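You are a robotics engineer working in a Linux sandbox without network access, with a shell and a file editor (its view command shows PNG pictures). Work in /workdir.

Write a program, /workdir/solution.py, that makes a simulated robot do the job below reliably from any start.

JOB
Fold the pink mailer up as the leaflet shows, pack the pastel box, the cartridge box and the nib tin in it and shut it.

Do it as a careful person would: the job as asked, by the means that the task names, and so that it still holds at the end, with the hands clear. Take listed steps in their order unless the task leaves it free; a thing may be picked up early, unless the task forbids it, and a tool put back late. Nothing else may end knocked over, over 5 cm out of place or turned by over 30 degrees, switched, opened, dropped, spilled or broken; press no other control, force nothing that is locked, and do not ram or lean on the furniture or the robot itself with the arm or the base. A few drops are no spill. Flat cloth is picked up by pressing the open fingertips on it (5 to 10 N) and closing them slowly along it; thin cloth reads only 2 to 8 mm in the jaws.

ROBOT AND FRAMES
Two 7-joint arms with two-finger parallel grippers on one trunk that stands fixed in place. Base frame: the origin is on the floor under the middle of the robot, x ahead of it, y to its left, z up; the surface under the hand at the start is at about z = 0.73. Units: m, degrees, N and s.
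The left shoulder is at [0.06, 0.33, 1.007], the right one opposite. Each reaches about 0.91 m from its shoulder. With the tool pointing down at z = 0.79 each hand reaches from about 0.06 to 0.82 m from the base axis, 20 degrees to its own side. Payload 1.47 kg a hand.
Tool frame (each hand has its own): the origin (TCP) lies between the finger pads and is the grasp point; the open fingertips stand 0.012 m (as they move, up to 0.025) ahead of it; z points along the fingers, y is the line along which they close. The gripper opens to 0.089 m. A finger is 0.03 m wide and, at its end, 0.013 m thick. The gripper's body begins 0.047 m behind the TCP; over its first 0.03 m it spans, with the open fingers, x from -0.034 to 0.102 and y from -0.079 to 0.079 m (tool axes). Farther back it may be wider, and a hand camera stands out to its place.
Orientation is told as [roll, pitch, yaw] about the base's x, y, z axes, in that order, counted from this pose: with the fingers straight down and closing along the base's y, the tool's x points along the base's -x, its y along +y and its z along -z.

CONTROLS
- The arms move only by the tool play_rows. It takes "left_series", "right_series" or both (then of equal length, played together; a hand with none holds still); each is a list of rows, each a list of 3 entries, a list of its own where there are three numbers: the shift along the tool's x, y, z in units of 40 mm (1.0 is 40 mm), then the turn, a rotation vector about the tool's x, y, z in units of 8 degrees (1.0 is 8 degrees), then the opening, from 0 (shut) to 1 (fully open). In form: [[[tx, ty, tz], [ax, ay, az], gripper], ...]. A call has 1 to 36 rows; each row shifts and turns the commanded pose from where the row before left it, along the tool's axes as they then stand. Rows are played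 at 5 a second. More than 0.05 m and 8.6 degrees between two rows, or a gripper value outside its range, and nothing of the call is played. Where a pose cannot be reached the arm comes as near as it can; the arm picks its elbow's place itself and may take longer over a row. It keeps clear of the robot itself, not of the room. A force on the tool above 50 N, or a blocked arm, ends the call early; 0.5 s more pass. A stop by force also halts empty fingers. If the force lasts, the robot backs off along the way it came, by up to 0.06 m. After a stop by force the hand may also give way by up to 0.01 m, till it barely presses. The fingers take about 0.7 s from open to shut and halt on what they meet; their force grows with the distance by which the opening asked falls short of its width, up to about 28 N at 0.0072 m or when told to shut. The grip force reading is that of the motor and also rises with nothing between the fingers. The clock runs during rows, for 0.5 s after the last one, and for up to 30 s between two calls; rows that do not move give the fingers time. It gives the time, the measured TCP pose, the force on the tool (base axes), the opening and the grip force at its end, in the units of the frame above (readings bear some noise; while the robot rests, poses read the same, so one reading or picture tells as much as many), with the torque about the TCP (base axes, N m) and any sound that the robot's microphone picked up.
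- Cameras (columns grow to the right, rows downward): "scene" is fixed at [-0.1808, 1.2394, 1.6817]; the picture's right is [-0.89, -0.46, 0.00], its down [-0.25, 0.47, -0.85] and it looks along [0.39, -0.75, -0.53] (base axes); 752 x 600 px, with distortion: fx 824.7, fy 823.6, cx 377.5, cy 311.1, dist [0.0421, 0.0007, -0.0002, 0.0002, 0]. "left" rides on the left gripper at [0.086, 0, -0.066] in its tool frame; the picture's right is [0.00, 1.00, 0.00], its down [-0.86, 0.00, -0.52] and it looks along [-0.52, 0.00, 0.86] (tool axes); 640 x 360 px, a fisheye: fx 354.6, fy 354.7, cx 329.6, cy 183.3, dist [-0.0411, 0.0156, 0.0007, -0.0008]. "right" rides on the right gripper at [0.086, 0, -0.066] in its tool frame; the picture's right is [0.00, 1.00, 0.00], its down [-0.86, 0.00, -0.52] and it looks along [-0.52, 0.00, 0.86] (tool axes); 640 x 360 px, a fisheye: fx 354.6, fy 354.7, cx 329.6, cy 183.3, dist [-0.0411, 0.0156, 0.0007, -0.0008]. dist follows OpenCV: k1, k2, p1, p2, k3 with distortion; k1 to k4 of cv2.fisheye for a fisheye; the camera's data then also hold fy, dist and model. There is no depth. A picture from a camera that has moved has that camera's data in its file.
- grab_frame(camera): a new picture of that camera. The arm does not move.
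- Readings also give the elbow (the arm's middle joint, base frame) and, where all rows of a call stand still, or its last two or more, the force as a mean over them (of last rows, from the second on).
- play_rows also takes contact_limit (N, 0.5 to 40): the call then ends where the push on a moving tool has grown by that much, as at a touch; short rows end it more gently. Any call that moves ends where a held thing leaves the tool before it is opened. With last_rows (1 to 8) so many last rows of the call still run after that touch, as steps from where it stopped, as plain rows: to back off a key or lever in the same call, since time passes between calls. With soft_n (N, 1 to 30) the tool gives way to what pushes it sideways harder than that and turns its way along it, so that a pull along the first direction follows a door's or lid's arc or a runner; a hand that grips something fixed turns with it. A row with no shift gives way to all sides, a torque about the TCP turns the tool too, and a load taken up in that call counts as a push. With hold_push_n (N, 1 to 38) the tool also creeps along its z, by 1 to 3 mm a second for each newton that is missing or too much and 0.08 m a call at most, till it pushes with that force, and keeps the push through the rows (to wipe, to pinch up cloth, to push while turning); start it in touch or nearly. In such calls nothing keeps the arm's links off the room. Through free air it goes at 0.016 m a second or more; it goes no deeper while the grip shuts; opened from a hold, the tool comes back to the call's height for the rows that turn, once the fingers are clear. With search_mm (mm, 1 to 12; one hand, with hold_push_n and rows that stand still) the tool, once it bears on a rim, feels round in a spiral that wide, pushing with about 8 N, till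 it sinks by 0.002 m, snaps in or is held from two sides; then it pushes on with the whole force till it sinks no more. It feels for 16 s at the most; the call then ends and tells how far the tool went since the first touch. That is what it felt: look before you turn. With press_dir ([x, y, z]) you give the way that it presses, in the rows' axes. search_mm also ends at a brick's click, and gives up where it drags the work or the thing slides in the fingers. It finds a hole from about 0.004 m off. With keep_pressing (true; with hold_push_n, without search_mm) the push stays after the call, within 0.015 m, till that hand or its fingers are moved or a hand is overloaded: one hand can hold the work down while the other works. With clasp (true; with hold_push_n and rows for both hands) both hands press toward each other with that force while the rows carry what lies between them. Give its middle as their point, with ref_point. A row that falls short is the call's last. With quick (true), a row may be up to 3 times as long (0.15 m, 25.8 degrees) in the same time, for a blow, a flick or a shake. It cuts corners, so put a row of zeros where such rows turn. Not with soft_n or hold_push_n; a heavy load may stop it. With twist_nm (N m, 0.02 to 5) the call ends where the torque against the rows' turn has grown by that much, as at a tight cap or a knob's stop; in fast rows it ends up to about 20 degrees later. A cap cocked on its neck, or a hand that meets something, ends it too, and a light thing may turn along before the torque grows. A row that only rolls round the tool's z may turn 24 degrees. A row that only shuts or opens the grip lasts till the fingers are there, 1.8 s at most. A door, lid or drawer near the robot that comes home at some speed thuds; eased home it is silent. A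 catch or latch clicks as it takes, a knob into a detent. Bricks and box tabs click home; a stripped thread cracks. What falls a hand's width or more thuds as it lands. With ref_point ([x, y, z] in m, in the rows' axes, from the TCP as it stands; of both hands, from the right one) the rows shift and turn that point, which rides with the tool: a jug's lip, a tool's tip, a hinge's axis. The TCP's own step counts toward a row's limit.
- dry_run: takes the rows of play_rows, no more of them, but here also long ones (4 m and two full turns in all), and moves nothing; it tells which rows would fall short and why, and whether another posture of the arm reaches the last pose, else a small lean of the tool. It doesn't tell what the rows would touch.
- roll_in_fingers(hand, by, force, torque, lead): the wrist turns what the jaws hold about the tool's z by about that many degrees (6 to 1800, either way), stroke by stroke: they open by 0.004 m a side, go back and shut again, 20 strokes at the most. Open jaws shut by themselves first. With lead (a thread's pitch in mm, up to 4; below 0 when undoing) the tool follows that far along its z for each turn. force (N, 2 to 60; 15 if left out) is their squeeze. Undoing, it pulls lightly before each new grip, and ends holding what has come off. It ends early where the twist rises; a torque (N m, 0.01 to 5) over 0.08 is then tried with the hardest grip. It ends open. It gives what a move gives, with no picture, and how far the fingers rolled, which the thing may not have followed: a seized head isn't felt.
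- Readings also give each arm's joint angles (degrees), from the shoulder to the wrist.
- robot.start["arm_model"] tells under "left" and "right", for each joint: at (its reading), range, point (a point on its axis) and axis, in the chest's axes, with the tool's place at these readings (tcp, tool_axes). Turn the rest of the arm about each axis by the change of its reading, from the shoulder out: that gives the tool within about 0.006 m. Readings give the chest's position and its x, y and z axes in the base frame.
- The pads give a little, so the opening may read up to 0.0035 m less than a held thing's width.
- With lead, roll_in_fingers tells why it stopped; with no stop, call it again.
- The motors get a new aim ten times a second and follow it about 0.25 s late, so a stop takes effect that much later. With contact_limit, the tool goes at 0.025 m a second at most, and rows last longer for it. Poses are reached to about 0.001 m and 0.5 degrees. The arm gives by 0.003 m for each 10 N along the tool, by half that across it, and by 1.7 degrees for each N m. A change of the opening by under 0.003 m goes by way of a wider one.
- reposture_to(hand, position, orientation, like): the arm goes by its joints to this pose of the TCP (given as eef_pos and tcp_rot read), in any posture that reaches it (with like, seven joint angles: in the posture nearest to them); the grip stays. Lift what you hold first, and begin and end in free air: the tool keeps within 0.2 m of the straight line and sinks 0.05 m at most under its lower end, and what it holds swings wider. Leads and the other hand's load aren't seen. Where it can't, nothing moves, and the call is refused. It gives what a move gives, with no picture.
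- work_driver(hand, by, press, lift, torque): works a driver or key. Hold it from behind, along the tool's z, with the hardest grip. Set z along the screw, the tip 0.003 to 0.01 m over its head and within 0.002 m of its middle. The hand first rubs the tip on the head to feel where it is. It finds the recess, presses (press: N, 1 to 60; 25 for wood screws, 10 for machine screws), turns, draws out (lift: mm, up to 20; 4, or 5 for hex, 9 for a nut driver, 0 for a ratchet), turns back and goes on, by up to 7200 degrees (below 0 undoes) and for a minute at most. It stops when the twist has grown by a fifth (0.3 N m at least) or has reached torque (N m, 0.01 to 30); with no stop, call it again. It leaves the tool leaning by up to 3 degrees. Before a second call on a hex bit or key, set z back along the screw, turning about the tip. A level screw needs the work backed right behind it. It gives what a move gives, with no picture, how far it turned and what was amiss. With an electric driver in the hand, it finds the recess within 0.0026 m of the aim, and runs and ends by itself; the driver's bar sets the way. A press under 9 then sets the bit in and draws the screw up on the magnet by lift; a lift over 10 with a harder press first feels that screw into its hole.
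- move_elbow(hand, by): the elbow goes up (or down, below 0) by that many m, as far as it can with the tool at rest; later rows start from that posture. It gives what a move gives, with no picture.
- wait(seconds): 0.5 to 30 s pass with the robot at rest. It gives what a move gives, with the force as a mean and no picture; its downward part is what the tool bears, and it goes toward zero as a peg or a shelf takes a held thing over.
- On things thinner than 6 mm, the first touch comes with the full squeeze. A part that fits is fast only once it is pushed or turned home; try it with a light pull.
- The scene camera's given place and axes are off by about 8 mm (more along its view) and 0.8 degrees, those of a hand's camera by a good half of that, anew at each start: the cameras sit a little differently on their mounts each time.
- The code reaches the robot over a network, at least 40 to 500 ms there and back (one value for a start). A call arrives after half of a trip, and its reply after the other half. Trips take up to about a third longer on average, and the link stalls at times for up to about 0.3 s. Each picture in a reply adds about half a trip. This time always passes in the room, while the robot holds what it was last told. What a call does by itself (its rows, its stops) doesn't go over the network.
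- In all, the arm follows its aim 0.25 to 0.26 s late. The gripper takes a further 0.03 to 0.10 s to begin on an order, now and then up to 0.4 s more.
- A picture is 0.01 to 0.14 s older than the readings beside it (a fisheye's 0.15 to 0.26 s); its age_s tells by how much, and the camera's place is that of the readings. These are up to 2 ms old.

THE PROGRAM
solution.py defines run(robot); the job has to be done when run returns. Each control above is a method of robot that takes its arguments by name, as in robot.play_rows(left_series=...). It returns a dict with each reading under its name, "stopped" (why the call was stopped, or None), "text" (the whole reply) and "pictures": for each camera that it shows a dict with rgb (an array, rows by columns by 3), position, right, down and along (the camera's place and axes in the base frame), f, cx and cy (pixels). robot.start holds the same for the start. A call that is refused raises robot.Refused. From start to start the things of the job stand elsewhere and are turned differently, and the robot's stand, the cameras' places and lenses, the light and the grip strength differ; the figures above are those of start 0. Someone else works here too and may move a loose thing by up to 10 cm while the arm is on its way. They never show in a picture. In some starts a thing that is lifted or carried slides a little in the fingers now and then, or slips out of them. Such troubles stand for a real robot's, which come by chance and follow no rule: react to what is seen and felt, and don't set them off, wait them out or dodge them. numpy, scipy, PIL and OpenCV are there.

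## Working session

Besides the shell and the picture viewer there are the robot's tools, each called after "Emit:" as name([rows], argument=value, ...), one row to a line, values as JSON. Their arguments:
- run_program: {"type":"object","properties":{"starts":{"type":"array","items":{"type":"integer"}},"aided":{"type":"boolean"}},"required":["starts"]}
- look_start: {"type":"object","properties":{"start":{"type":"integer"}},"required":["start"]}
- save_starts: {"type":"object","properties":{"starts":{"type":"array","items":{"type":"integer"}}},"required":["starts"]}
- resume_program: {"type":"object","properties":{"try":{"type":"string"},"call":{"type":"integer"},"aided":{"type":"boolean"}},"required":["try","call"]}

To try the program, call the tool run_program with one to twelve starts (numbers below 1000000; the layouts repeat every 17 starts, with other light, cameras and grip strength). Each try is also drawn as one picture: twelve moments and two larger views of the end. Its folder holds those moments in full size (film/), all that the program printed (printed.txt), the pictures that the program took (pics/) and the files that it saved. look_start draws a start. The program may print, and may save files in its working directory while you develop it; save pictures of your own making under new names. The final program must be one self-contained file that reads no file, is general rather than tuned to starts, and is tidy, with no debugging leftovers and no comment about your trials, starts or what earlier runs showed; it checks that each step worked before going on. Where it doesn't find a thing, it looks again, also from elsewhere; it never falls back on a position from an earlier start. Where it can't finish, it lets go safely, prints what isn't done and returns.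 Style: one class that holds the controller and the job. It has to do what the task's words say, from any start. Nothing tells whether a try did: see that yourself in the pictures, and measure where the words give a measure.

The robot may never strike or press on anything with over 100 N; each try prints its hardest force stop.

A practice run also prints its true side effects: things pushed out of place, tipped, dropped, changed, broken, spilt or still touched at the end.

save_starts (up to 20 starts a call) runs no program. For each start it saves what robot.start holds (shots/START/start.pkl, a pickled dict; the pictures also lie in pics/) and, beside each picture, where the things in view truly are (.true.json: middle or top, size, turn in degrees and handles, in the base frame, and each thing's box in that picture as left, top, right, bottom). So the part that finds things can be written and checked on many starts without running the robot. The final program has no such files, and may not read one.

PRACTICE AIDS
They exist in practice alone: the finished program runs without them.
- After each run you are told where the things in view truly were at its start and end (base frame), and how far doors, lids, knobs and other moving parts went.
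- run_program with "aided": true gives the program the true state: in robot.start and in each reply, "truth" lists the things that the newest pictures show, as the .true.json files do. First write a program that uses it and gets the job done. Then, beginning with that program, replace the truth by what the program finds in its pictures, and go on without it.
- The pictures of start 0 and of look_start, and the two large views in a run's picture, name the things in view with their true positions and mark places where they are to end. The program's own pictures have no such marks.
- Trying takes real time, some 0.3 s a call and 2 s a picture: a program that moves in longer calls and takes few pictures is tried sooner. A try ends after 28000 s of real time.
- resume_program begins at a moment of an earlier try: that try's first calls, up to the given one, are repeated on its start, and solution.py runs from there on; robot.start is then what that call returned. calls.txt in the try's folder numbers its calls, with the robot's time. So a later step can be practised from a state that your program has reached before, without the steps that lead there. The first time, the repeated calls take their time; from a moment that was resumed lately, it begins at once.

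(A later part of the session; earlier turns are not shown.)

```bash
cd /workdir; ls; wc -l job.py dev.py; sed -n 1,420p job.py
```

```text
__pycache__
aims
cam.py
core.py
dev.py
geo0.py
grip.py
job.py
job_v1.py
job_v2.py
job_v3.py
kin.py
lg.sh
lib.py
mont.py
off.py
pics
push.py
runs
rv.py
shots
sim.py
solution.py
st.py
start0
t0.py
t1.py
t2.py
t3.py
v
 1259 job.py
  101 dev.py
 1360 total
import re
from collections import namedtuple
from itertools import product

import cv2
import numpy as np
from scipy import ndimage
from scipy.optimize import minimize
from scipy.spatial.transform import Rotation

Pose = namedtuple('Pose', 'p R gap step', defaults=(25,))
Frame = namedtuple('Frame', 'origin axes')
Picture = namedtuple('Picture', 'hand lens camera tint kind blush')

HANDS = ('left', 'right')
OTHER = {'left': 'right', 'right': 'left'}
SIDE = {'left': -1, 'right': 1}
SHOULDER = {'left': np.array([60., 330., 0.]), 'right': np.array([60., -330., 0.])}
UP = np.array([0., 0., 1.])
TOOL_DOWN = np.diag([-1., 1., -1.])
OPEN = 88.8
CARD = 2.6

THINGS = {'pastel box': (78, 50, 18), 'cartridge box': (58, 40, 17), 'nib tin': (60, 36, 17)}

# The flat blank in mm: x to its right side, y toward its lid, from the middle of its floor.
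# Each panel has its parent and its outline, which runs anticlockwise and begins with the crease.
PANELS = {
    'floor': (None, [(-88, -49), (88, -49), (88, 49), (-88, 49)]),
    'front wall': ('floor', [(85, -49), (-85, -49), (-85, -104), (-10, -104), (-7, -97), (0, -94), (7, -97), (10, -104),
                             (85, -104)]),
    'back wall': ('floor', [(-85, 49), (85, 49), (85, 104), (-85, 104)]),
    'lid': ('back wall', [(-77.3, 104), (77.3, 104), (77.3, 198.5), (-77.3, 198.5)]),
    'tuck': ('lid', [(-73, 198.5), (73, 198.5), (73, 228), (70.5, 238), (63, 245.5), (53, 248), (-53, 248), (-63, 245.5),
                     (-70.5, 238), (-73, 228)]),
    'right front ear': ('front wall', [(85, -51.5), (85, -102), (106, -100.5), (130, -85), (130, -56), (126, -52)]),
    'right back ear': ('back wall', [(85, 102), (85, 51.5), (126, 52), (130, 56), (130, 85), (106, 100.5)]),
    'right outer wall': ('floor', [(88, 50), (88, -50), (143, -50), (143, 50)]),
    'right wall top': ('right outer wall', [(143, 46.5), (143, -46.5), (150, -46.5), (150, 46.5)]),
    'right inner wall': ('right wall top', [(150, 46.5), (150, -46.5), (203.5, -43), (203.5, -10), (205.5, -9), (205.5, 9),
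                                            (203.5, 10), (203.5, 43)]),
    'right wing': ('lid', [(77.3, 192), (77.3, 107), (92, 110), (107, 124), (123.5, 148), (123.5, 177)])}
PANELS.update({name.replace('right', 'left'):
               (parent.replace('right', 'left'), [(-x, y) for x, y in ring[1::-1] + ring[:1:-1]])
               for name, (parent, ring) in PANELS.items() if 'right' in name})
HALF_OUTLINE = [(85, -104), (85, -102), (106, -100.5), (130, -85), (130, -51), (143, -50), (150, -46.5), (203.5, -43),
                (203.5, 43), (150, 46.5), (143, 50), (130, 51), (130, 85), (106, 100.5), (85, 103), (77.3, 107),
                (92, 110), (107, 124), (123.5, 148), (123.5, 177), (77.3, 192), (73, 198.5), (73, 228), (67, 242),
                (53, 248)]
OUTLINE = np.array(HALF_OUTLINE + [(-x, y) for x, y in HALF_OUTLINE[::-1]])
# Where a finger can push the blank: x, y, the middle heading of the push and how far it may stray from that.
PINS = [(145, 57.3, 225, 45), (145, -57.3, 135, 45), (112, 108, 182, 42), (92.3, 198.8, 216, 36), (183, 51.5, 266, 10),
        (183, -51.5, 94, 10), (45, -110.8, 90, 10), (30, 254.8, 270, 10), (218.5, 28, 180, 10), (218.5, -28, 180, 10)]
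BALANCE = 49j
GYRATION = 122
CELL = 4
MAP_CORNER = 100 - 800j
MAP_SHAPE = (250, 400)
MAP = MAP_CORNER + CELL * (np.arange(MAP_SHAPE[0])[:, None] + 0.5 + 1j * (np.arange(MAP_SHAPE[1]) + 0.5))


def require(condition, trouble):
    if not condition:
        raise RuntimeError(trouble)


def vec(*values):
    return np.array(values, float)


def cos(angle):
    return np.cos(np.radians(angle))


def sin(angle):
    return np.sin(np.radians(angle))


def heading(angle):
    return vec(cos(angle), sin(angle), 0)


def azimuth(v):
    return np.degrees(np.arctan2(v[1], v[0]))


def wrap(angle):
    return (angle + 180) % 360 - 180


def flat(v):
    """A point or direction as a complex number in the table's plane."""
    return complex(v[0], v[1])


def turn(axis, angle):
    return Rotation.from_rotvec(np.asarray(axis, float) * angle, degrees=True).as_matrix()


def rotvec(R):
    return Rotation.from_matrix(R).as_rotvec(degrees=True)


def ahead(gap):
    """How far the fingertips stand ahead of the TCP at this opening."""
    return np.sqrt(55 ** 2 - (gap / 2 - 8.9) ** 2) - 29.85


def tip(pose):
    return pose.p + pose.R[:, 2] * ahead(pose.gap)


def shifted(pose, by, step=25):
    return Pose(pose.p + by, pose.R, pose.gap, step)


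def point(frame, *local):
    return frame.origin + frame.axes @ vec(*local)


def inner(frame, x, y, angle):
    """A frame that stands at (x, y) of another, turned by the angle."""
    return Frame(point(frame, x, y, 0), frame.axes @ turn(UP, angle))


def stance(frame, spot, camera, lean=(0, 0), gap=0, part=(0, 0), step=25):
    """The pose that puts a part of the fingertips (an offset from their middle) on a spot of the frame.

    camera is the heading of the camera's side, lean how far the wrist leans toward the frame's x and y.
    """
    side, up = frame.axes @ heading(camera), frame.axes[:, 2]
    tilt = turn(np.cross(up, frame.axes @ vec(*lean, 0)), 1)
    R = tilt @ np.stack([side, np.cross(side, up), -up], 1)
    return Pose(point(frame, *spot) - tilt @ frame.axes @ vec(*part, 0) - R[:, 2] * ahead(gap), R, gap, step)


def swung(pose, hinge, angle, step=25):
    """The pose carried round a crease: the frame's y axis, turning from its x toward its z."""
    spin, pivot = turn(np.cross(hinge.axes[:, 0], hinge.axes[:, 2]), angle), point(hinge, 0, 0, CARD / 2)
    return Pose(pivot + spin @ (pose.p - pivot), spin @ pose.R, pose.gap, step)


def on_flap(angle, length, depth):
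    """Where an upright finger's inner edge stands to hold a flap at this angle, reaching so deep past its end."""
    reach = (length * cos(angle), length * sin(angle) - depth) if angle < 90 else \
        ((length - depth) * cos(angle), (length - depth) * sin(angle))
    return reach[0] + CARD / 2 * sin(angle), 0, reach[1] + CARD / 2 * (1 - cos(angle))


def along_outline(corners, spacing):
    """Evenly spaced points round a polygon, as complex numbers."""
    ring = np.r_[corners, corners[:1]] @ (1, 1j)
    run = np.r_[0, np.cumsum(abs(np.diff(ring)))]
    return np.interp(np.arange(0, run[-1], spacing), run, ring)


def footprint(frame, outline, margin=0):
    """The cells of the map that an outline in this frame covers, or comes within the margin of."""
    cells = (flat(frame.origin) + flat(frame.axes[:, 0]) * (outline @ (1, 1j)) - MAP_CORNER) / CELL
    mask = cv2.fillPoly(np.zeros(MAP_SHAPE, np.uint8), [np.c_[cells.imag, cells.real].astype(np.int32)], 1)
    return distances(mask > 0) <= margin


def sample_map(chart, spots):
    cells = (np.asarray(spots) - MAP_CORNER) / CELL
    return chart[np.clip(cells.real.astype(int), 0, MAP_SHAPE[0] - 1), np.clip(cells.imag.astype(int), 0, MAP_SHAPE[1] - 1)]


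def distances(mask):
    return CELL * ndimage.distance_transform_edt(~mask)


def base_of(name):
    return vec((1, 1), (1, -1), (-1, -1), (-1, 1)) * THINGS[name][:2] / 2


def edge_marks(spacing):
    """Points along all panels' edges: each one's panel, its place and the edge's direction."""
    marks = []
    for number, (_, ring) in enumerate(PANELS.values()):
        for a, b in zip(ring, ring[1:] + ring[:1]):
            edge = vec(*b, 0) - vec(*a, 0)
            count = max(1, round(np.linalg.norm(edge) / spacing))
            marks += [(number, vec(*a, 0) + edge * (k + 0.5) / count, edge / np.linalg.norm(edge)) for k in range(count)]
    return [np.array(column) for column in zip(*marks)]


MARK_PANEL, MARK_PLACE, MARK_WAY = edge_marks(5)


def panel_frames(box, folds):
    """The origins and axes that carry the flat panels to their places, for these angles of the creases."""
    frames = {None: Frame(point(box, 0, 0, CARD / 2), box.axes)}
    for name, (parent, ring) in PANELS.items():
        start, crease = vec(*ring[0], 0), vec(*ring[1], 0) - vec(*ring[0], 0)
        frames[name] = frames[parent]
        if folds.get(name):
            spin = turn(crease / np.linalg.norm(crease), folds[name])
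            frames[name] = Frame(point(frames[parent], *(start - spin @ start)), frames[parent].axes @ spin)
    return Frame(*(np.array(column[1:]) for column in zip(*frames.values())))


def project(picture, mount, points):
    """The pixels of points in a hand's fisheye, whose mount is off by this shift and turn."""
    f, fy, cx, cy, dist = picture.lens
    seen = ((points - picture.camera.origin) @ picture.camera.axes - mount[:3]) @ turn(mount[3:], 1)
    radius = np.hypot(seen[..., 0], seen[..., 1]) + 1e-9
    angle = np.arctan2(radius, seen[..., 2])
    angle *= np.polyval([*dist[::-1], 1], np.minimum(angle, 1.4) ** 2)
    return seen[..., :2] * (angle / radius)[..., None] * (f, fy) + (cx, cy)


def mark_pixels(picture, mount, frames, ahead_by=0):
    """Where the edge marks show, each on the face turned to the camera, and which face that is."""
    facing = np.sign(((picture.camera.origin - frames.origin) * frames.axes[:, :, 2]).sum(1))[MARK_PANEL]
    places = MARK_PLACE + ahead_by * MARK_WAY + np.outer(facing, UP * CARD / 2)
    return project(picture, mount, frames.origin[MARK_PANEL] + np.einsum('nij,nj->ni', frames.axes[MARK_PANEL], places)), facing


def silhouette(picture, pixels):
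    mask = np.zeros(picture.kind.shape, np.uint8)
    for number in range(len(PANELS)):
        cv2.fillPoly(mask, [np.round(8 * pixels[MARK_PANEL == number]).astype(np.int32)], 1, shift=3)
    return mask


def sample(image, pixels, order=0):
    return ndimage.map_coordinates(image, [pixels[..., 1], pixels[..., 0]], order=order)


def match_edges(picture, mount, frames, reach):
    """Pairs marks on the mailer's silhouette with steps from pink to wood: gives the marks, normals and pixels."""
    pixels, facing = mark_pixels(picture, mount, frames)
    way = mark_pixels(picture, mount, frames, 1)[0] - pixels
    normals = way[:, ::-1] * (-1, 1) * (facing / np.linalg.norm(way, axis=1))[:, None]
    mask = silhouette(picture, pixels)
    marks = np.flatnonzero(sum(sample(mask, pixels + k * normals) for k in (2.5, 4, 6)) == 0)
    offsets = np.arange(-reach - 6, reach + 7)
    lines = pixels[marks, None] + offsets[:, None] * normals[marks, None]
    kind, blush = sample(picture.kind, lines), sample(picture.blush, lines, 1)
    slope = np.maximum(0, np.roll(blush, 1, 1) - np.roll(blush, -1, 1))
    step = (np.roll(kind, 3, 1) > 0) & (np.roll(kind, -5, 1) < 0) & (abs(offsets) <= reach)
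    merit = step * slope * (1 - 0.5 * (offsets / reach) ** 2)
    around = slope ** 2 * (abs(offsets - offsets[merit.argmax(1), None]) <= 2)
    found = merit.max(1, initial=0) > 0
    marks, shift = marks[found], around[found] @ offsets / around[found].sum(1)
    return marks, normals[marks], pixels[marks] + shift[:, None] * normals[marks]


def coloured(picture, name):
    """The pixels that have a thing's colour."""
    red, blue, light = np.moveaxis(picture.tint, -1, 0)
    return {'pastel box': (blue > 0.45) & (red < -0.26) & (light > -1.2),
            'cartridge box': (red > -0.33) & ((blue < -0.28) | (red < -0.11) & (blue < 0.2) & (light > 0.3)) & (red < 0.05),
            'nib tin': (red < -0.44) & (blue < 0.27) & (light > -1)}[name]


def pushes():
    """Each push of the blank: the finger's spot, its way in, the push's direction and the blank's turn per mm."""
    found = []
    for x, y, middle, spread in PINS:
        for angle in np.linspace(middle - spread, middle + spread, 2 * (spread // 10) + 1):
            push = np.array([complex(x, y), complex(cos(middle), sin(middle)), complex(cos(angle), sin(angle))])
            found += [push, -push.conj()]
    spot, inward, direction = np.array(found).T
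    return spot, inward, direction, ((spot - BALANCE).conj() * direction).imag / GYRATION ** 2


def pushed(middle, yaw, direction, curve, length):
    """Where a push leaves the blank's middle of balance, and its yaw in radians."""
    swing = curve * length
    return middle + direction * np.exp(1j * (yaw + swing / 2)) * length * np.sinc(swing / 2 / np.pi), yaw + swing


class MailerJob:
    def __init__(self, robot):
        self.robot = robot
        self.reply = robot.start
        self.aim = {hand: self.measured(hand) for hand in HANDS}
        self.table = Frame(vec(0, 0, 730), np.eye(3))
        self.wood = {}
        self.mount = {hand: np.zeros(6) for hand in HANDS}
        self.box = None
        self.folds = {}
        self.things = {}
        self.parked = set()
        self.busy = set()
        self.clicks = 0
        self.lid_lean = 6

    # Controller

    def measured(self, hand):
        R = Rotation.from_euler('xyz', self.reply[hand + '_tcp_rot'], degrees=True).as_matrix() @ TOOL_DOWN
        return Pose(1000 * vec(*self.reply[hand + '_eef_pos']), R, 1000 * self.reply[hand + '_finger_gap'])

    def force(self, hand):
        return vec(*self.reply.get(hand + '_mean force', self.reply[hand + '_contact_force']))

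    def route(self, hand, poses, swing=6):
        """One pose a row, from the present aim through the given poses."""
        path = [self.aim[hand]]
        for goal in poses:
            start = path[-1]
            spin = rotvec(start.R.T @ goal.R)
            rows = max(np.linalg.norm(goal.p - start.p) / goal.step, np.linalg.norm(spin) / swing)
            rows = max(1, int(np.ceil(rows - 1e-3)))
            path += [Pose(start.p + (goal.p - start.p) * k / rows, start.R @ turn(spin, k / rows), goal.gap, goal.step)
                     for k in range(1, rows + 1)]
        return path[1:]

    def rows(self, hand, path):
        return [[(a.R.T @ (b.p - a.p) / 40).tolist(), (rotvec(a.R.T @ b.R) / 8).tolist(),
                 float(np.clip(b.gap / OPEN, 0, 1))] for a, b in zip([self.aim[hand]] + path, path)]

    def send(self, hand, path, **options):
        """Plays the rows; gives why they ended early, if they did."""
        self.reply = self.robot.play_rows(**{hand + '_series': self.rows(hand, path)}, **options)
        stopped = self.reply['stopped']
        self.clicks += 'click' in self.reply['text']
        if stopped:
            self.aim[OTHER[hand]] = self.measured(OTHER[hand])._replace(gap=self.aim[OTHER[hand]].gap)
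        if stopped or 'short by' in self.reply['text']:
            self.aim[hand] = self.measured(hand)._replace(gap=path[-1].gap)
            return stopped or 'out of reach'
        self.aim[hand] = path[-1]
        return None

    def move(self, hand, *poses, swing=6, rest=0, **options):
        """Moves through the poses; gives None, or why the hand did not get there.

        Card that slides off a finger ends a call and slackens both hands, so then both take up their aims again.
        """
        path = self.route(hand, poses, swing)
        path += [path[-1]] * rest
        for _ in range(12):
            holding = self.aim[OTHER[hand]]
            trouble = self.send(hand, path[:36], **options)
            row = re.search(r'row (\d+).*left the tool', self.reply['text'])
            if row:
                self.send(OTHER[hand], self.route(OTHER[hand], [holding._replace(step=5)]))
                path = self.route(hand, path[min(int(row[1]), len(path)) - 1:], swing)
            elif trouble or len(path) <= 36:
                return trouble
            else:
                path = path[36:]
        return 'stopped again and again'

    def home(self, hand, pose):
        """Goes to a pose in free air by the joints, in the arm's natural posture."""
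        outward = azimuth(pose.p - SHOULDER[hand])
        like = [SIDE[hand] * outward, 10, 0, 120, 0, 50, -SIDE[hand] * wrap(azimuth(pose.R[:, 0]) - outward)]
        angles = Rotation.from_matrix(pose.R @ TOOL_DOWN).as_euler('xyz', degrees=True)
        self.reply = self.robot.reposture_to(hand=hand, position=(pose.p / 1000).tolist(),
                                             orientation=angles.tolist(), like=like)
        self.aim[hand] = pose._replace(gap=self.aim[hand].gap)

    def upright(self, hand, pose, height):
        axis = np.cross(pose.R[:, 2], -UP)
        R = turn(axis / max(np.linalg.norm(axis), 1e-9), np.degrees(np.arccos(min(1, -pose.R[2, 2])))) @ pose.R
        spot = tip(pose)
        spot[2] = max(spot[2], self.table.origin[2] + height)
        reach = (spot - SHOULDER[hand]) * (1, 1, 0)
        spot -= reach * max(0, 1 - (700 - max(0, spot[2] - 830) / 3) / np.linalg.norm(reach))
        return Pose(spot + UP * ahead(pose.gap), R, pose.gap, 50)

    def fly(self, hand, goal, height, later=0, rest=0):
        """Rises to the height, turns the way that the wrist allows, crosses over and eases down to the goal."""
        a, b = self.upright(hand, self.aim[hand], height), self.upright(hand, goal, height)
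        out_a, out_b = azimuth(a.p - SHOULDER[hand]), azimuth(b.p - SHOULDER[hand])
        twist = -SIDE[hand] * self.reply[hand + '_joint angles'][6]
        twist += wrap(azimuth(a.R[:, 0]) - out_a - twist)
        spin = wrap(azimuth(b.R[:, 0]) + later - out_b) - later - twist + wrap(out_b - out_a)
        rows = int(max(1, np.ceil(abs(spin) / 22), np.ceil(np.linalg.norm(b.p - a.p) / 50)))
        across = [Pose(a.p + (b.p - a.p) * k / rows, turn(UP, spin * k / rows) @ a.R, goal.gap, 50)
                  for k in range(1, rows + 1)]
        drop = tip(b)[2] - tip(goal)[2]
        down = [shifted(goal, UP * rise, 45) for rise in (drop, 70, 40, 20, 7, 0) if rise <= drop + 1e-6]
        return self.move(hand, a, a, *across, *down, swing=22.5, rest=rest, quick=True)

    def land(self, hand, pose, sink):
        """The poses that set the fingers down gently and push them in by sink, without a sideways thrust."""
        back = heading(azimuth(SHOULDER[hand] - pose.p))
        return [shifted(pose, 5 * UP, 8), shifted(pose, -2 * UP, 2), shifted(pose, (0.3 * back - UP) * sink, 2.5)]

    def hold(self, hand, pose, height, push=28):
        """Pins the card to the table with the shut fingers."""
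        self.busy.add(hand)
        self.fly(hand, shifted(pose, -100 * pose.R[:, 2]), height)
        self.move(hand, shifted(pose, -20 * pose.R[:, 2], 20), *self.land(hand, pose, 5), rest=1)
        for tries in range(6):
            felt = self.force(hand)
            if tries > 1 and abs(felt[2] - push) < 5:
                break
            more = vec(felt[0] / 4, felt[1] / 4, (felt[2] - push) / 3)
            self.move(hand, shifted(self.aim[hand], np.clip(more, -6, 6), 2.5), rest=1)

    def dwell(self, seconds):
        """A crease takes its set only if it is held for a while."""
        self.reply = self.robot.wait(seconds=seconds)

    def press(self, hand, toward, newtons, give=0.4, most=12):
        """Moves on toward something till it pushes back with this force; tells whether it does."""
        for _ in range(6):
            missing = newtons + self.force(hand) @ toward
            if abs(missing) < max(1, 0.2 * newtons):
                return True
            more = np.clip(missing * give, -3, min(3, most))
            most -= more
            if abs(more) < 0.2 or self.move(hand, shifted(self.aim[hand], toward * more, 1.5), rest=2):
                break
        return False

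    # Seeing

    def picture(self, hand):
        return self.develop(hand, self.robot.grab_frame(camera=hand)['pictures'][hand])

    def develop(self, hand, shot):
        """Tells each pixel's tint against the table's wood, and whether it is pink (1), wood (-1) or neither."""
```

```bash
cd /workdir; sed -n 420,830p job.py
```

```text
        """Tells each pixel's tint against the table's wood, and whether it is pink (1), wood (-1) or neither."""
        rgb = shot['rgb'].astype(np.float32) + 4
        red, green, blue = np.moveaxis(np.log(cv2.GaussianBlur(rgb, (0, 0), 0.8)), -1, 0)
        tint = np.dstack([red - green, blue - green, green])
        if hand not in self.wood:
            self.wood[hand] = np.median(tint[(red - blue > 0.35) & (green - blue > 0.12) & (red - green > 0.08)], 0)
        tint -= self.wood[hand]
        lit = tint[..., 2] > -1.1
        pink = lit & (abs(tint[..., 0] - 0.15) < 0.25) & (abs(tint[..., 1] - 0.39) < 0.19)
        wood = lit & (abs(tint[..., 0] - 0.03) < 0.14) & (abs(tint[..., 1]) < 0.18)
        camera = Frame(1000 * vec(*shot['position']), np.c_[shot['right'], shot['down'], shot['along']])
        return Picture(hand, [shot[key] for key in ('f', 'fy', 'cx', 'cy', 'dist')], camera, tint,
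                       pink.astype(np.int8) - wood, rgb[..., 2] - rgb[..., 1] * np.exp(self.wood[hand][1]))

    def from_above(self, picture, image, height=0):
        """An image of the picture's size, laid out on the map of the table."""
        spots = np.dstack([MAP.real, MAP.imag, np.full(MAP_SHAPE, self.table.origin[2] + height)])
        return sample(image, project(picture, self.mount[picture.hand], spots))

    def agreement(self, pictures, box, folds):
        """How many more pink pixels than wood pixels the mailer would cover."""
        frames = panel_frames(box, folds)
        return sum(int(p.kind[silhouette(p, mark_pixels(p, self.mount[p.hand], frames)[0]) > 0].sum()) for p in pictures)

    def search(self, pictures, guesses):
        """The mailer's rough place: the best that a climb from any of the guesses (x, y, yaw) leads to."""
        def climb(guess, rounds):
            return minimize(lambda place: -self.agreement(pictures, inner(self.table, *place), self.folds), guess,
                            method='Nelder-Mead', options={'maxfev': rounds, 'xatol': 1, 'fatol': 50, 'initial_simplex':
                                                           guess + np.r_[np.zeros((1, 3)), np.diag([30, 30, 12])]})
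        best = min((climb(vec(*guess), 45) for guess in guesses), key=lambda result: result.fun)
        return inner(self.table, *climb(best.x, 120).x)

    def fit(self, sittings, slack=None, calibrate=False):
        """Fits the mailer's edges to pictures; gives the share of found edges that agree, and its place's doubt in mm.

        Each sitting is a rough place and the pictures taken of it there; the last one tells where it is now.
        slack holds how many degrees each crease may be off. With calibrate, the cameras' mounts are fitted too.
        """
        slack = slack or {}
        places = [(*box.origin[:2], azimuth(box.axes[:, 0])) for box, _ in sittings]
        state = np.r_[self.mount['left'], self.mount['right'], [self.folds.get(name, 0) for name in slack], np.ravel(places)]
        expected = np.r_[np.zeros(12), state[12:]]
        spread = np.r_[([4] * 3 + [0.45] * 3) * 2, list(slack.values()), [15, 15, 6] * len(places)]
        free = np.arange(0 if calibrate else 12, len(state))

        def views(state):
            folds = {**self.folds, **dict(zip(slack, state[12:]))}
            for place, (_, pictures) in zip(state[12 + len(slack):].reshape(-1, 3), sittings):
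                frames = panel_frames(inner(self.table, *place), folds)
                yield from ((p, state[:12].reshape(2, 6)[HANDS.index(p.hand)], frames) for p in pictures)

        def misses(state):
            return np.concatenate([((mark_pixels(*view)[0][marks] - pixels) * normals).sum(1)
                                   for view, (marks, normals, pixels) in zip(views(state), matches)])
        for reach in (18, 14, 10, 7, 5, 4, 4):
            matches = [match_edges(*view, reach) for view in views(state)]
            miss = misses(state)
            slopes = np.stack([misses(state + 0.1 * (np.arange(len(state)) == k)) - miss for k in free], 1) / 0.1
            step = np.zeros(len(free))
            for _ in range(4):
                weight = 1 / (1 + ((miss + slopes @ step) * 5 / reach) ** 2)
                doubt = np.linalg.inv((slopes.T * weight) @ slopes + np.diag(spread[free] ** -2.))
                step = -doubt @ ((slopes.T * weight) @ miss + ((state - expected) / spread ** 2)[free])
            state[free] += step
        self.mount = dict(zip(HANDS, state[:12].reshape(2, 6)))
        self.folds.update(zip(slack, state[12:]))
        self.box = inner(self.table, *state[-3:])
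        self.debug = state, matches, misses(state), np.sqrt(np.diag(doubt))
        matches = [match_edges(*view, 14) for view in views(state)]
        miss = misses(state)
        return (abs(miss) < 2).sum() / (len(miss) + 1), np.sqrt(np.diag(doubt)[-3:] @ (1, 1, 2))

    def find_thing(self, pictures, name):
        """A thing's frame on the table, from the coloured patch that is most like its silhouette; None if none is."""
        size = vec(*THINGS[name])
        corners = np.array([(x, y, z) for x, y in base_of(name) for z in (0, size[2])])
        best = 0.75, None
        for picture in pictures:
            mask = cv2.morphologyEx(coloured(picture, name).astype(np.uint8), cv2.MORPH_CLOSE, np.ones((5, 5), np.uint8))
            count, labels = cv2.connectedComponents(mask)
            spread = self.from_above(picture, labels, size[2])
            for label in np.flatnonzero(abs(np.bincount(spread.ravel()) * CELL ** 2 / size[0] / size[1] - 1.35) < 0.7):
                hull = cv2.convexHull(np.argwhere(labels == label)[:, ::-1].astype(np.float32))
                middle = MAP[spread == label].mean()

                def unlikeness(place):
                    frame = inner(self.table, *place)
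                    pixels = project(picture, self.mount[picture.hand], frame.origin + corners @ frame.axes.T)
                    outline = cv2.convexHull(pixels.astype(np.float32))
                    shared = cv2.intersectConvexConvex(hull, outline)[0]
                    return -shared / (cv2.contourArea(hull) + cv2.contourArea(outline) - shared)
                guess = min((vec(middle.real, middle.imag, yaw) for yaw in range(0, 180, 10)), key=unlikeness)
                result = minimize(unlikeness, guess, method='Nelder-Mead', options={
                    'xatol': 0.1, 'initial_simplex': guess + np.r_[np.zeros((1, 3)), np.diag([4, 4, 6])]})
                if -result.fun > best[0]:
                    best = -result.fun, inner(self.table, *result.x)
        self.debug = best[0]
        return best[1]

    def snap(self, hand, pose, height):
        """Takes a picture from this pose, with the fingers open and the hand at rest."""
        self.fly(hand, pose._replace(gap=OPEN), height, rest=2)
        return self.picture(hand)

    def circle(self, middle, height):
        """Three pairs of pictures of the table round a spot, each pair with the hands turned another way."""
        pairs = []
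        for along, camera in ((-170, 180), (0, 90), (70, 0)):
            for hand in HANDS:
                spot = (np.clip(middle.real + along, 310, 570), middle.imag - 175 * SIDE[hand], height)
                self.fly(hand, stance(self.table, spot, -SIDE[hand] * camera, gap=OPEN), height, rest=2)
            pairs.append([self.picture(hand) for hand in HANDS])
        return pairs

    def find_blank(self, pictures):
        """The flat blank's rough place, wherever it lies."""
        labels, count = ndimage.label(sum(self.from_above(p, p.kind) for p in pictures) > 0)
        require(count, 'the mailer is not to be seen')
        middle = MAP[labels == 1 + np.bincount(labels.ravel())[1:].argmax()].mean()
        origins = {yaw: middle - BALANCE * flat(heading(yaw)) for yaw in range(0, 360, 45)}
        return self.search(pictures, [(origin.real, origin.imag, yaw) for yaw, origin in origins.items()])

    def calibrate(self, middle, height):
        """Finds the flat blank, and by it how the cameras truly sit on the hands; gives the pictures."""
        for _ in range(3):
            pairs = self.circle(middle, height)
            guess = self.find_blank(pairs[0] + pairs[1])
            sittings = [(self.search(pair, [(*guess.origin[:2], azimuth(guess.axes[:, 0]))]), pair) for pair in pairs]
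            share, doubt = self.fit(sittings, calibrate=True)
            if share > 0.8 and doubt < 2:
                return sum(pairs, [])
            self.mount = {hand: np.zeros(6) for hand in HANDS}
            middle, height = (middle + flat(guess.origin)) / 2, 300
        raise RuntimeError('the flat mailer was not found')

    def bare_table(self, pictures, height):
        """The cells of the map where most pictures show wood or the blank at this height."""
        blank, votes = footprint(self.box, OUTLINE, 40), 0
        for picture in pictures:
            dark = ndimage.label(picture.tint[..., 2] < -0.8)[0]
            fingers = ndimage.binary_dilation(np.isin(dark, dark[-1][dark[-1] > 0]), iterations=4)
            kind = self.from_above(picture, picture.kind, height)
            votes += self.from_above(picture, ~fingers, height) * np.where((kind < 0) | (kind > 0) & blank, 1, -1)
        return votes > 0

    def survey(self):
        """Finds the blank and the things, the table's front edge and all that stands in the way on it."""
        pictures = self.calibrate(500 - 65j, 300)
        for name in THINGS:
            self.things[name] = self.find_thing(pictures, name) or self.seek(name)
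        table = ndimage.binary_opening(self.bare_table(pictures, 0), np.ones((4, 4)))
        self.edge = np.median(MAP.real[table.argmax(0), 0][abs(MAP.imag[0] + 65) < 300]) - CELL / 2
        free = self.bare_table(pictures, 8) | (MAP.real < self.edge + 24) | footprint(self.box, OUTLINE)
        for name, frame in self.things.items():
            free |= footprint(frame, base_of(name), 16)
        self.blocked = ndimage.binary_opening(~free, np.ones((3, 3)))

    def seek(self, name, near=None):
        """Looks for a thing near where it was, and then all over the table."""
        spots = [] if near is None else [('left', near)]
        spots += [(hand, complex(x, -y * SIDE[hand])) for hand in HANDS for y in (100, 340) for x in (400, 620)]
        for hand, spot in spots:
            if hand in self.busy:
                continue
            frame = self.find_thing([self.overlook(hand, spot)], name)
            if frame:
                return frame
        raise RuntimeError(f'the {name} was not found')

    def overlook(self, hand, spot, height=280):
        """A picture of the table round a spot, from high on the hand's own side."""
        reach = spot - 90j * SIDE[hand] - flat(SHOULDER[hand])
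        spot = flat(SHOULDER[hand]) + reach * np.clip(abs(reach), 300, 590) / abs(reach)
        self.make_way(OTHER[hand])
        return self.snap(hand, stance(self.table, (spot.real, spot.imag, height), -90 * SIDE[hand]), height)

    def make_way(self, hand):
        """Takes an idle hand far to its own side."""
        rest = stance(self.table, (400, -430 * SIDE[hand], 280), -90 * SIDE[hand], gap=OPEN)
        if hand not in self.busy and np.linalg.norm(self.aim[hand].p - rest.p) > 20:
            self.fly(hand, rest, 280)

    def locate(self, hand, creases=(), y=-70):
        """Looks at the mailer from beside it: measures these creases and corrects its place."""
        for lift in (0, 60, 110):
            pose = stance(self.half(hand), (140 + lift / 3, y, 185 + lift), y / 2)
            pictures = [self.snap(hand, pose, 110)]
            guess = self.box
            for name in creases:
                self.folds[name] = max(range(0, 121, 5), key=lambda angle: self.agreement(
                    pictures, guess, {**self.folds, name: angle}))
            if lift:
                guess = self.search(pictures, [(*guess.origin[:2], azimuth(guess.axes[:, 0]))])
            share, doubt = self.fit([(guess, pictures)], {name: 8 for name in self.folds})
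            if share > 0.7 and doubt < 2.5:
                return
            self.box = guess
        raise RuntimeError('the mailer was lost from sight')

    # Carrying the things

    def grip_pose(self, frame, size, grip, gap, rise=0, step=25):
        """The jaws across a thing's upper part; grip is their place along it and their lean along and across it."""
        along, lean, roll = grip
        height = max(size[2] - 8, 3 + 15 * sin(abs(lean)) + (size[1] / 2 + 20) * sin(abs(roll)))
        return stance(frame, (along, 0, height + rise), 0, (lean, roll), gap, step=step)

    def strain(self, hand, pose):
        """By how much a pose at the table overtaxes the arm or crowds the room, roughly in mm."""
        wrist = flat(tip(pose) - 295 * pose.R[:, 2] - SHOULDER[hand])
        twist = wrap(azimuth(pose.R[:, 0]) - np.angle(wrist, True))
        lens = flat(pose.p + pose.R @ (100, 0, -70))
        crowded = 40 - self.clearance(np.array(lens)) if lens.real > pose.p[0] + 30 else 0
        return sum(max(0, excess) for excess in (abs(wrist) - 685, 270 - abs(wrist), 2 * (abs(twist) - 150), crowded))

    def reckon_room(self, without=None):
        blocked = self.blocked.copy()
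        for name, frame in self.things.items():
            if name != without:
                blocked |= footprint(frame, base_of(name))
        self.room = distances(blocked)

    def parking(self, name, hand):
        """How well each cell of the map suits for a thing to wait in while the mailer is folded: 0 at best."""
        self.reckon_room(name)
        margins = [self.clearance(MAP + 30) - 46, self.clearance(MAP - 30) - 46, self.room - 60, MAP.real - self.edge - 80,
                   distances(footprint(self.box, OUTLINE)) - 70, sample_map(distances(self.blocked), MAP - 100j) - 30]
        for arm in {'left', hand}:
            reach = abs(MAP - 40j - flat(SHOULDER[arm]))
            margins += [685 - reach, reach - 320]
        apart = np.minimum(abs(MAP - self.site), abs(MAP - self.bench)) - 295
        return np.minimum(0, np.min(margins, 0)) + np.minimum(0, apart) * (1 if hand == 'left' else 0.02)

    def packing_grip(self, name):
        """The thing's frame, turned the better way for the grip by which it is packed, that grip and its strain."""
        size = THINGS[name]
        grip = size[0] / 2 - 20, 12, 0
        return min(((frame, grip, self.strain('left', self.grip_pose(frame, size, grip, OPEN)))
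                    for frame in (inner(self.things[name], 0, 0, flip) for flip in (0, 180))), key=lambda option: option[2])

    def plan_parking(self, name):
        """The hand, the frames from and to, and the grip that move a thing out of the way with the least strain."""
        size, options = THINGS[name], []
        for hand in HANDS:
            merit = self.parking(name, hand) - 0.01 * abs(MAP - flat(self.things[name].origin))
            spot = MAP.ravel()[merit.argmax()]
            for flip, yaw, lean, roll in product((0, 180), (-90, 90), (0, 12, -12, 22, -22, 30, -30), (0, 8, -8)):
                ends = inner(self.things[name], 0, 0, flip), inner(self.table, spot.real, spot.imag, yaw)
                cost = sum(self.strain(hand, self.grip_pose(end, size, (0, lean, roll), OPEN)) for end in ends)
                options.append((cost + 0.3 * abs(lean) + 2 * abs(roll) + 50 * (hand == 'right'), hand, *ends, (0, lean, roll)))
        return min(options, key=lambda option: option[0])[1:]

    def pick(self, hand, name, frame, grip, height):
        """Looks at a thing from close above and grips it; tells whether it is in the fingers."""
        size = THINGS[name]
        above = self.grip_pose(frame, size, (grip[0], 0, 0), OPEN, 105)
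        if self.strain(hand, above) > 0:
            above = self.grip_pose(frame, size, grip, OPEN, 105)
        seen = self.find_thing([self.snap(hand, above, height)], name)
        self.things[name] = seen or self.seek(name, flat(frame.origin))
        twist = wrap(2 * (azimuth(self.things[name].axes[:, 0]) - azimuth(frame.axes[:, 0]))) / 2
        if not seen or np.linalg.norm(seen.origin - frame.origin) > 20 or abs(twist) > 15:
            return False
        frame = Frame(seen.origin, frame.axes @ turn(UP, twist))
        self.move(hand, self.grip_pose(frame, size, grip, size[1] + 22, 60), self.grip_pose(frame, size, grip, size[1] + 22, 20))
        if not self.move(hand, self.grip_pose(frame, size, grip, size[1] + 22, step=5), contact_limit=8):
            self.move(hand, *(self.grip_pose(frame, size, grip, size[1] + slack) for slack in (8, -12)), rest=3)
            self.move(hand, shifted(self.aim[hand], 8 * UP, 8), shifted(self.aim[hand], 40 * UP, 16))
            if self.holds(hand, name):
                return True
        self.move(hand, shifted(self.aim[hand]._replace(gap=size[1] + 22), 60 * UP, 15))
        return False

    def holds(self, hand, name):
        return abs(self.measured(hand).gap - THINGS[name][1]) < 6

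    def set_down(self, hand, frame, size, grip, rise):
        loose = self.grip_pose(frame, size, grip, size[1] + 7, rise)
        self.move(hand, self.grip_pose(frame, size, grip, size[1] - 12, rise + 6, 12), loose._replace(gap=size[1] - 12, step=3),
                  loose, loose, loose, shifted(loose, 16 * UP, 8))

    def clear_site(self):
        """Moves each thing that lies in the way, or lies badly for packing, to where it can wait."""
        for _ in range(12):
            astray = [name for name, frame in self.things.items()
                      if name not in self.parked and (sample_map(self.parking(name, 'left'), flat(frame.origin)) < -8
                                                      or self.packing_grip(name)[2] > 10)]
            if not astray:
                return
            self.park(max(astray, key=lambda name: self.things[name].origin[0]))
        raise RuntimeError('the things could not be cleared out of the way')

    def park(self, name):
        hand, start, goal, grip = self.plan_parking(name)
        size = THINGS[name]
        self.make_way(OTHER[hand])
        if self.pick(hand, name, start, grip, 120):
            self.fly(hand, self.grip_pose(goal, size, grip, size[1] - 12, 20), 90)
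            self.set_down(hand, goal, size, grip, 0.5 + abs(grip[2]) / 3)
            seen = self.find_thing([self.snap(hand, self.grip_pose(goal, size, (0, 0, 0), OPEN, 110), 0)], name)
            self.things[name] = seen or self.seek(name, (flat(start.origin) + flat(goal.origin)) / 2)
            if hand == 'left' and np.linalg.norm(self.things[name].origin - goal.origin) < 15:
                self.parked.add(name)

    def stow(self, hand, size, grip, first, last):
        """Lowers the held thing into the mailer where the jaws have room, and slides it on to its place."""
        def place(x, y):
            return Frame(point(self.box, x, y, CARD), self.box.axes @ turn(UP, -90))

        def held(x, y, rise):
            return self.grip_pose(place(x, y), size, grip, size[1] - 12, rise, 20)

        def finger(x, back, depth, step=4):
            spot = (x - np.sign(last) * (size[1] / 2 + back), -22, CARD + size[2] - depth)
            return stance(self.box, spot, -90, (0, -12), 0, (0, -15), step)
        entry, depth = size[0] / 2 - 48, size[0] / 2 - 36
        self.fly(hand, held(-235, -30, 75), 90)
        self.move(hand, held(-140, -44, 75), held(first, -44, 75), held(first, entry, 70), held(first, entry, 30), held(first, depth, 20))
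        self.set_down(hand, place(first, depth), size, grip, 0.5 if first != last else 13.5)
        if first != last:
            self.move(hand, *[finger(first, 10, -6, 15)] * 2, finger(first, 10, 3), finger(first, 3, 3), finger(first, 6, 3),
                      finger(first, 6, 9), finger(last, 12.2, 9, 6), rest=1)
            self.move(hand, finger(last, 16, 9), finger(last, 16, -8, 8))
        gap = self.aim[hand].gap
        self.move(hand, *(stance(self.box, spot, -90, (0, -12), gap) for spot in ((0, -25, 45), (0, -35, 80), (0, -80, 110))))

    # Placing the blank

    def caught_corner(self):
        """The far end of the blank, if it reaches under the leaflet; else None."""
        rim = flat(self.box.origin) + flat(self.box.axes[:, 0]) * along_outline(OUTLINE, 6)
        far = rim[rim.real > rim.real.max() - 18]
        if sample_map(distances(self.blocked), far).min() <= 16:
            return complex(far.real.max(), (far.imag.min() + far.imag.max()) / 2)
        return None

    def free_blank(self, corner):
        """Pins the blank's floor and leans on the leaflet's foot till it has crept off the corner."""
        spots = [flat(point(self.box, x, y, 0)) for x in (-55, 0, 55) for y in (-20, 20)]
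        spot = min(spots, key=lambda spot: abs(spot.imag - corner.imag) - 0.3 * abs(spot - corner))
        hand = 'left' if corner.imag > spot.imag and abs(corner - flat(SHOULDER['left'])) < 840 else 'right'
        reach = flat(SHOULDER[OTHER[hand]]) - spot
        lean = np.clip((abs(reach) - 620) / 5, 0, 38) * reach / abs(reach) + 10j * SIDE[hand]
        behind = self.blocked & (MAP.real > corner.real - 70)
        foot = np.median(MAP.real[behind.argmax(0), 0][(abs(MAP.imag[0] - corner.imag) < 130) & behind.any(0)])

        def finger(x, step):
            return stance(self.table, (foot + x, corner.imag, 20), 0, (-32, -22 * SIDE[hand]), step=step)
        self.make_way(hand)
        self.hold(OTHER[hand], stance(self.table, (spot.real, spot.imag, CARD + 15 * sin(abs(lean))), np.angle(-lean, True),
                                      (lean.real, lean.imag)), 120, 34)
        self.fly(hand, finger(-40, 25), 150)
        self.move(hand, finger(-15, 10), finger(8, 3), rest=2)
        for _ in range(24):
            push, gone = -self.force(hand)[0], tip(self.measured(hand))[0]
            drawn = spot.real - tip(self.measured(OTHER[hand]))[0]
            if gone + drawn > corner.real + (12 if push < 6 else 40):
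                break
            mover, way = (hand, 1) if gone < foot + 18 else (OTHER[hand], -1)
            self.move(mover, shifted(self.aim[mover], vec(way * np.clip((20 - push) / 2, -2, 4), 0, 0), 2), rest=8)
        self.move(hand, finger(-15, 10), shifted(finger(-40, 25), 120 * UP))
        self.let_go(OTHER[hand])

    def choose_site(self):
        """The front wall is to overhang the table's edge; the side flaps need finger room there and farther in."""
        self.room = distances(self.blocked)
        near, far = self.edge + 80, max(480, self.edge + 80)
        rim = -1j * along_outline(OUTLINE, 16)
        swept = np.concatenate([near + rim] + [x + rim[rim.real < 105] for x in np.linspace(near, far, 4)])
        y = max(range(-260, 160, 4), key=lambda y: min(46, self.clearance(swept + 1j * y).min()) - 0.02 * abs(y + 25))
        self.site, self.bench = complex(near + BALANCE.imag, y), complex(far, y)

    def place_blank(self):
        """Pushes the blank to the site, with a look after each push."""
        for _ in range(24):
            self.reckon_room()
            if self.misplacement(*self.balance()) < 14:
                return
            push = self.plan_push()
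            require(push, 'no push brings the blank to the front of the table')
            self.make_way(OTHER[push[0]])
            self.push_blank(*push)
            self.track_blank()
        raise RuntimeError('the blank did not come to the front of the table')

    def track_blank(self):
        middle = self.balance()[0]
        hand = min(HANDS, key=lambda hand: abs(middle - flat(SHOULDER[hand])))
        pictures = [self.overlook(hand, middle)]
        share, doubt = self.fit([(self.search(pictures, [(*self.box.origin[:2], azimuth(self.box.axes[:, 0]))]), pictures)])
        if share < 0.8 or doubt > 2:
            self.calibrate(500 - 65j, 300)

    def clearance(self, spots):
        """How far spots of the table (complex numbers) are from things that must not be touched."""
        return sample_map(self.room, spots)

    def misplacement(self, middle, yaw):
        return np.hypot(abs(middle - self.site), 200 * np.angle(np.exp(1j * (yaw + np.pi / 2))))

    def balance(self):
        return complex(*point(self.box, 0, BALANCE.imag, 0)[:2]), np.radians(azimuth(self.box.axes[:, 0]))

    def plan_push(self):
        """The first push (hand, number, length) of a short series that brings the blank to the work site."""
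        spot, inward, direction, curve = (v[None, :, None] for v in pushes())
        lengths = vec(0, 8, 16, 28, 44, 62, 82, 104, 128, 154, 182)
        rim = along_outline(OUTLINE, 24) - BALANCE
        middle, yaw = (np.array([v]) for v in self.balance())
        first, best = None, (np.inf, None)
```

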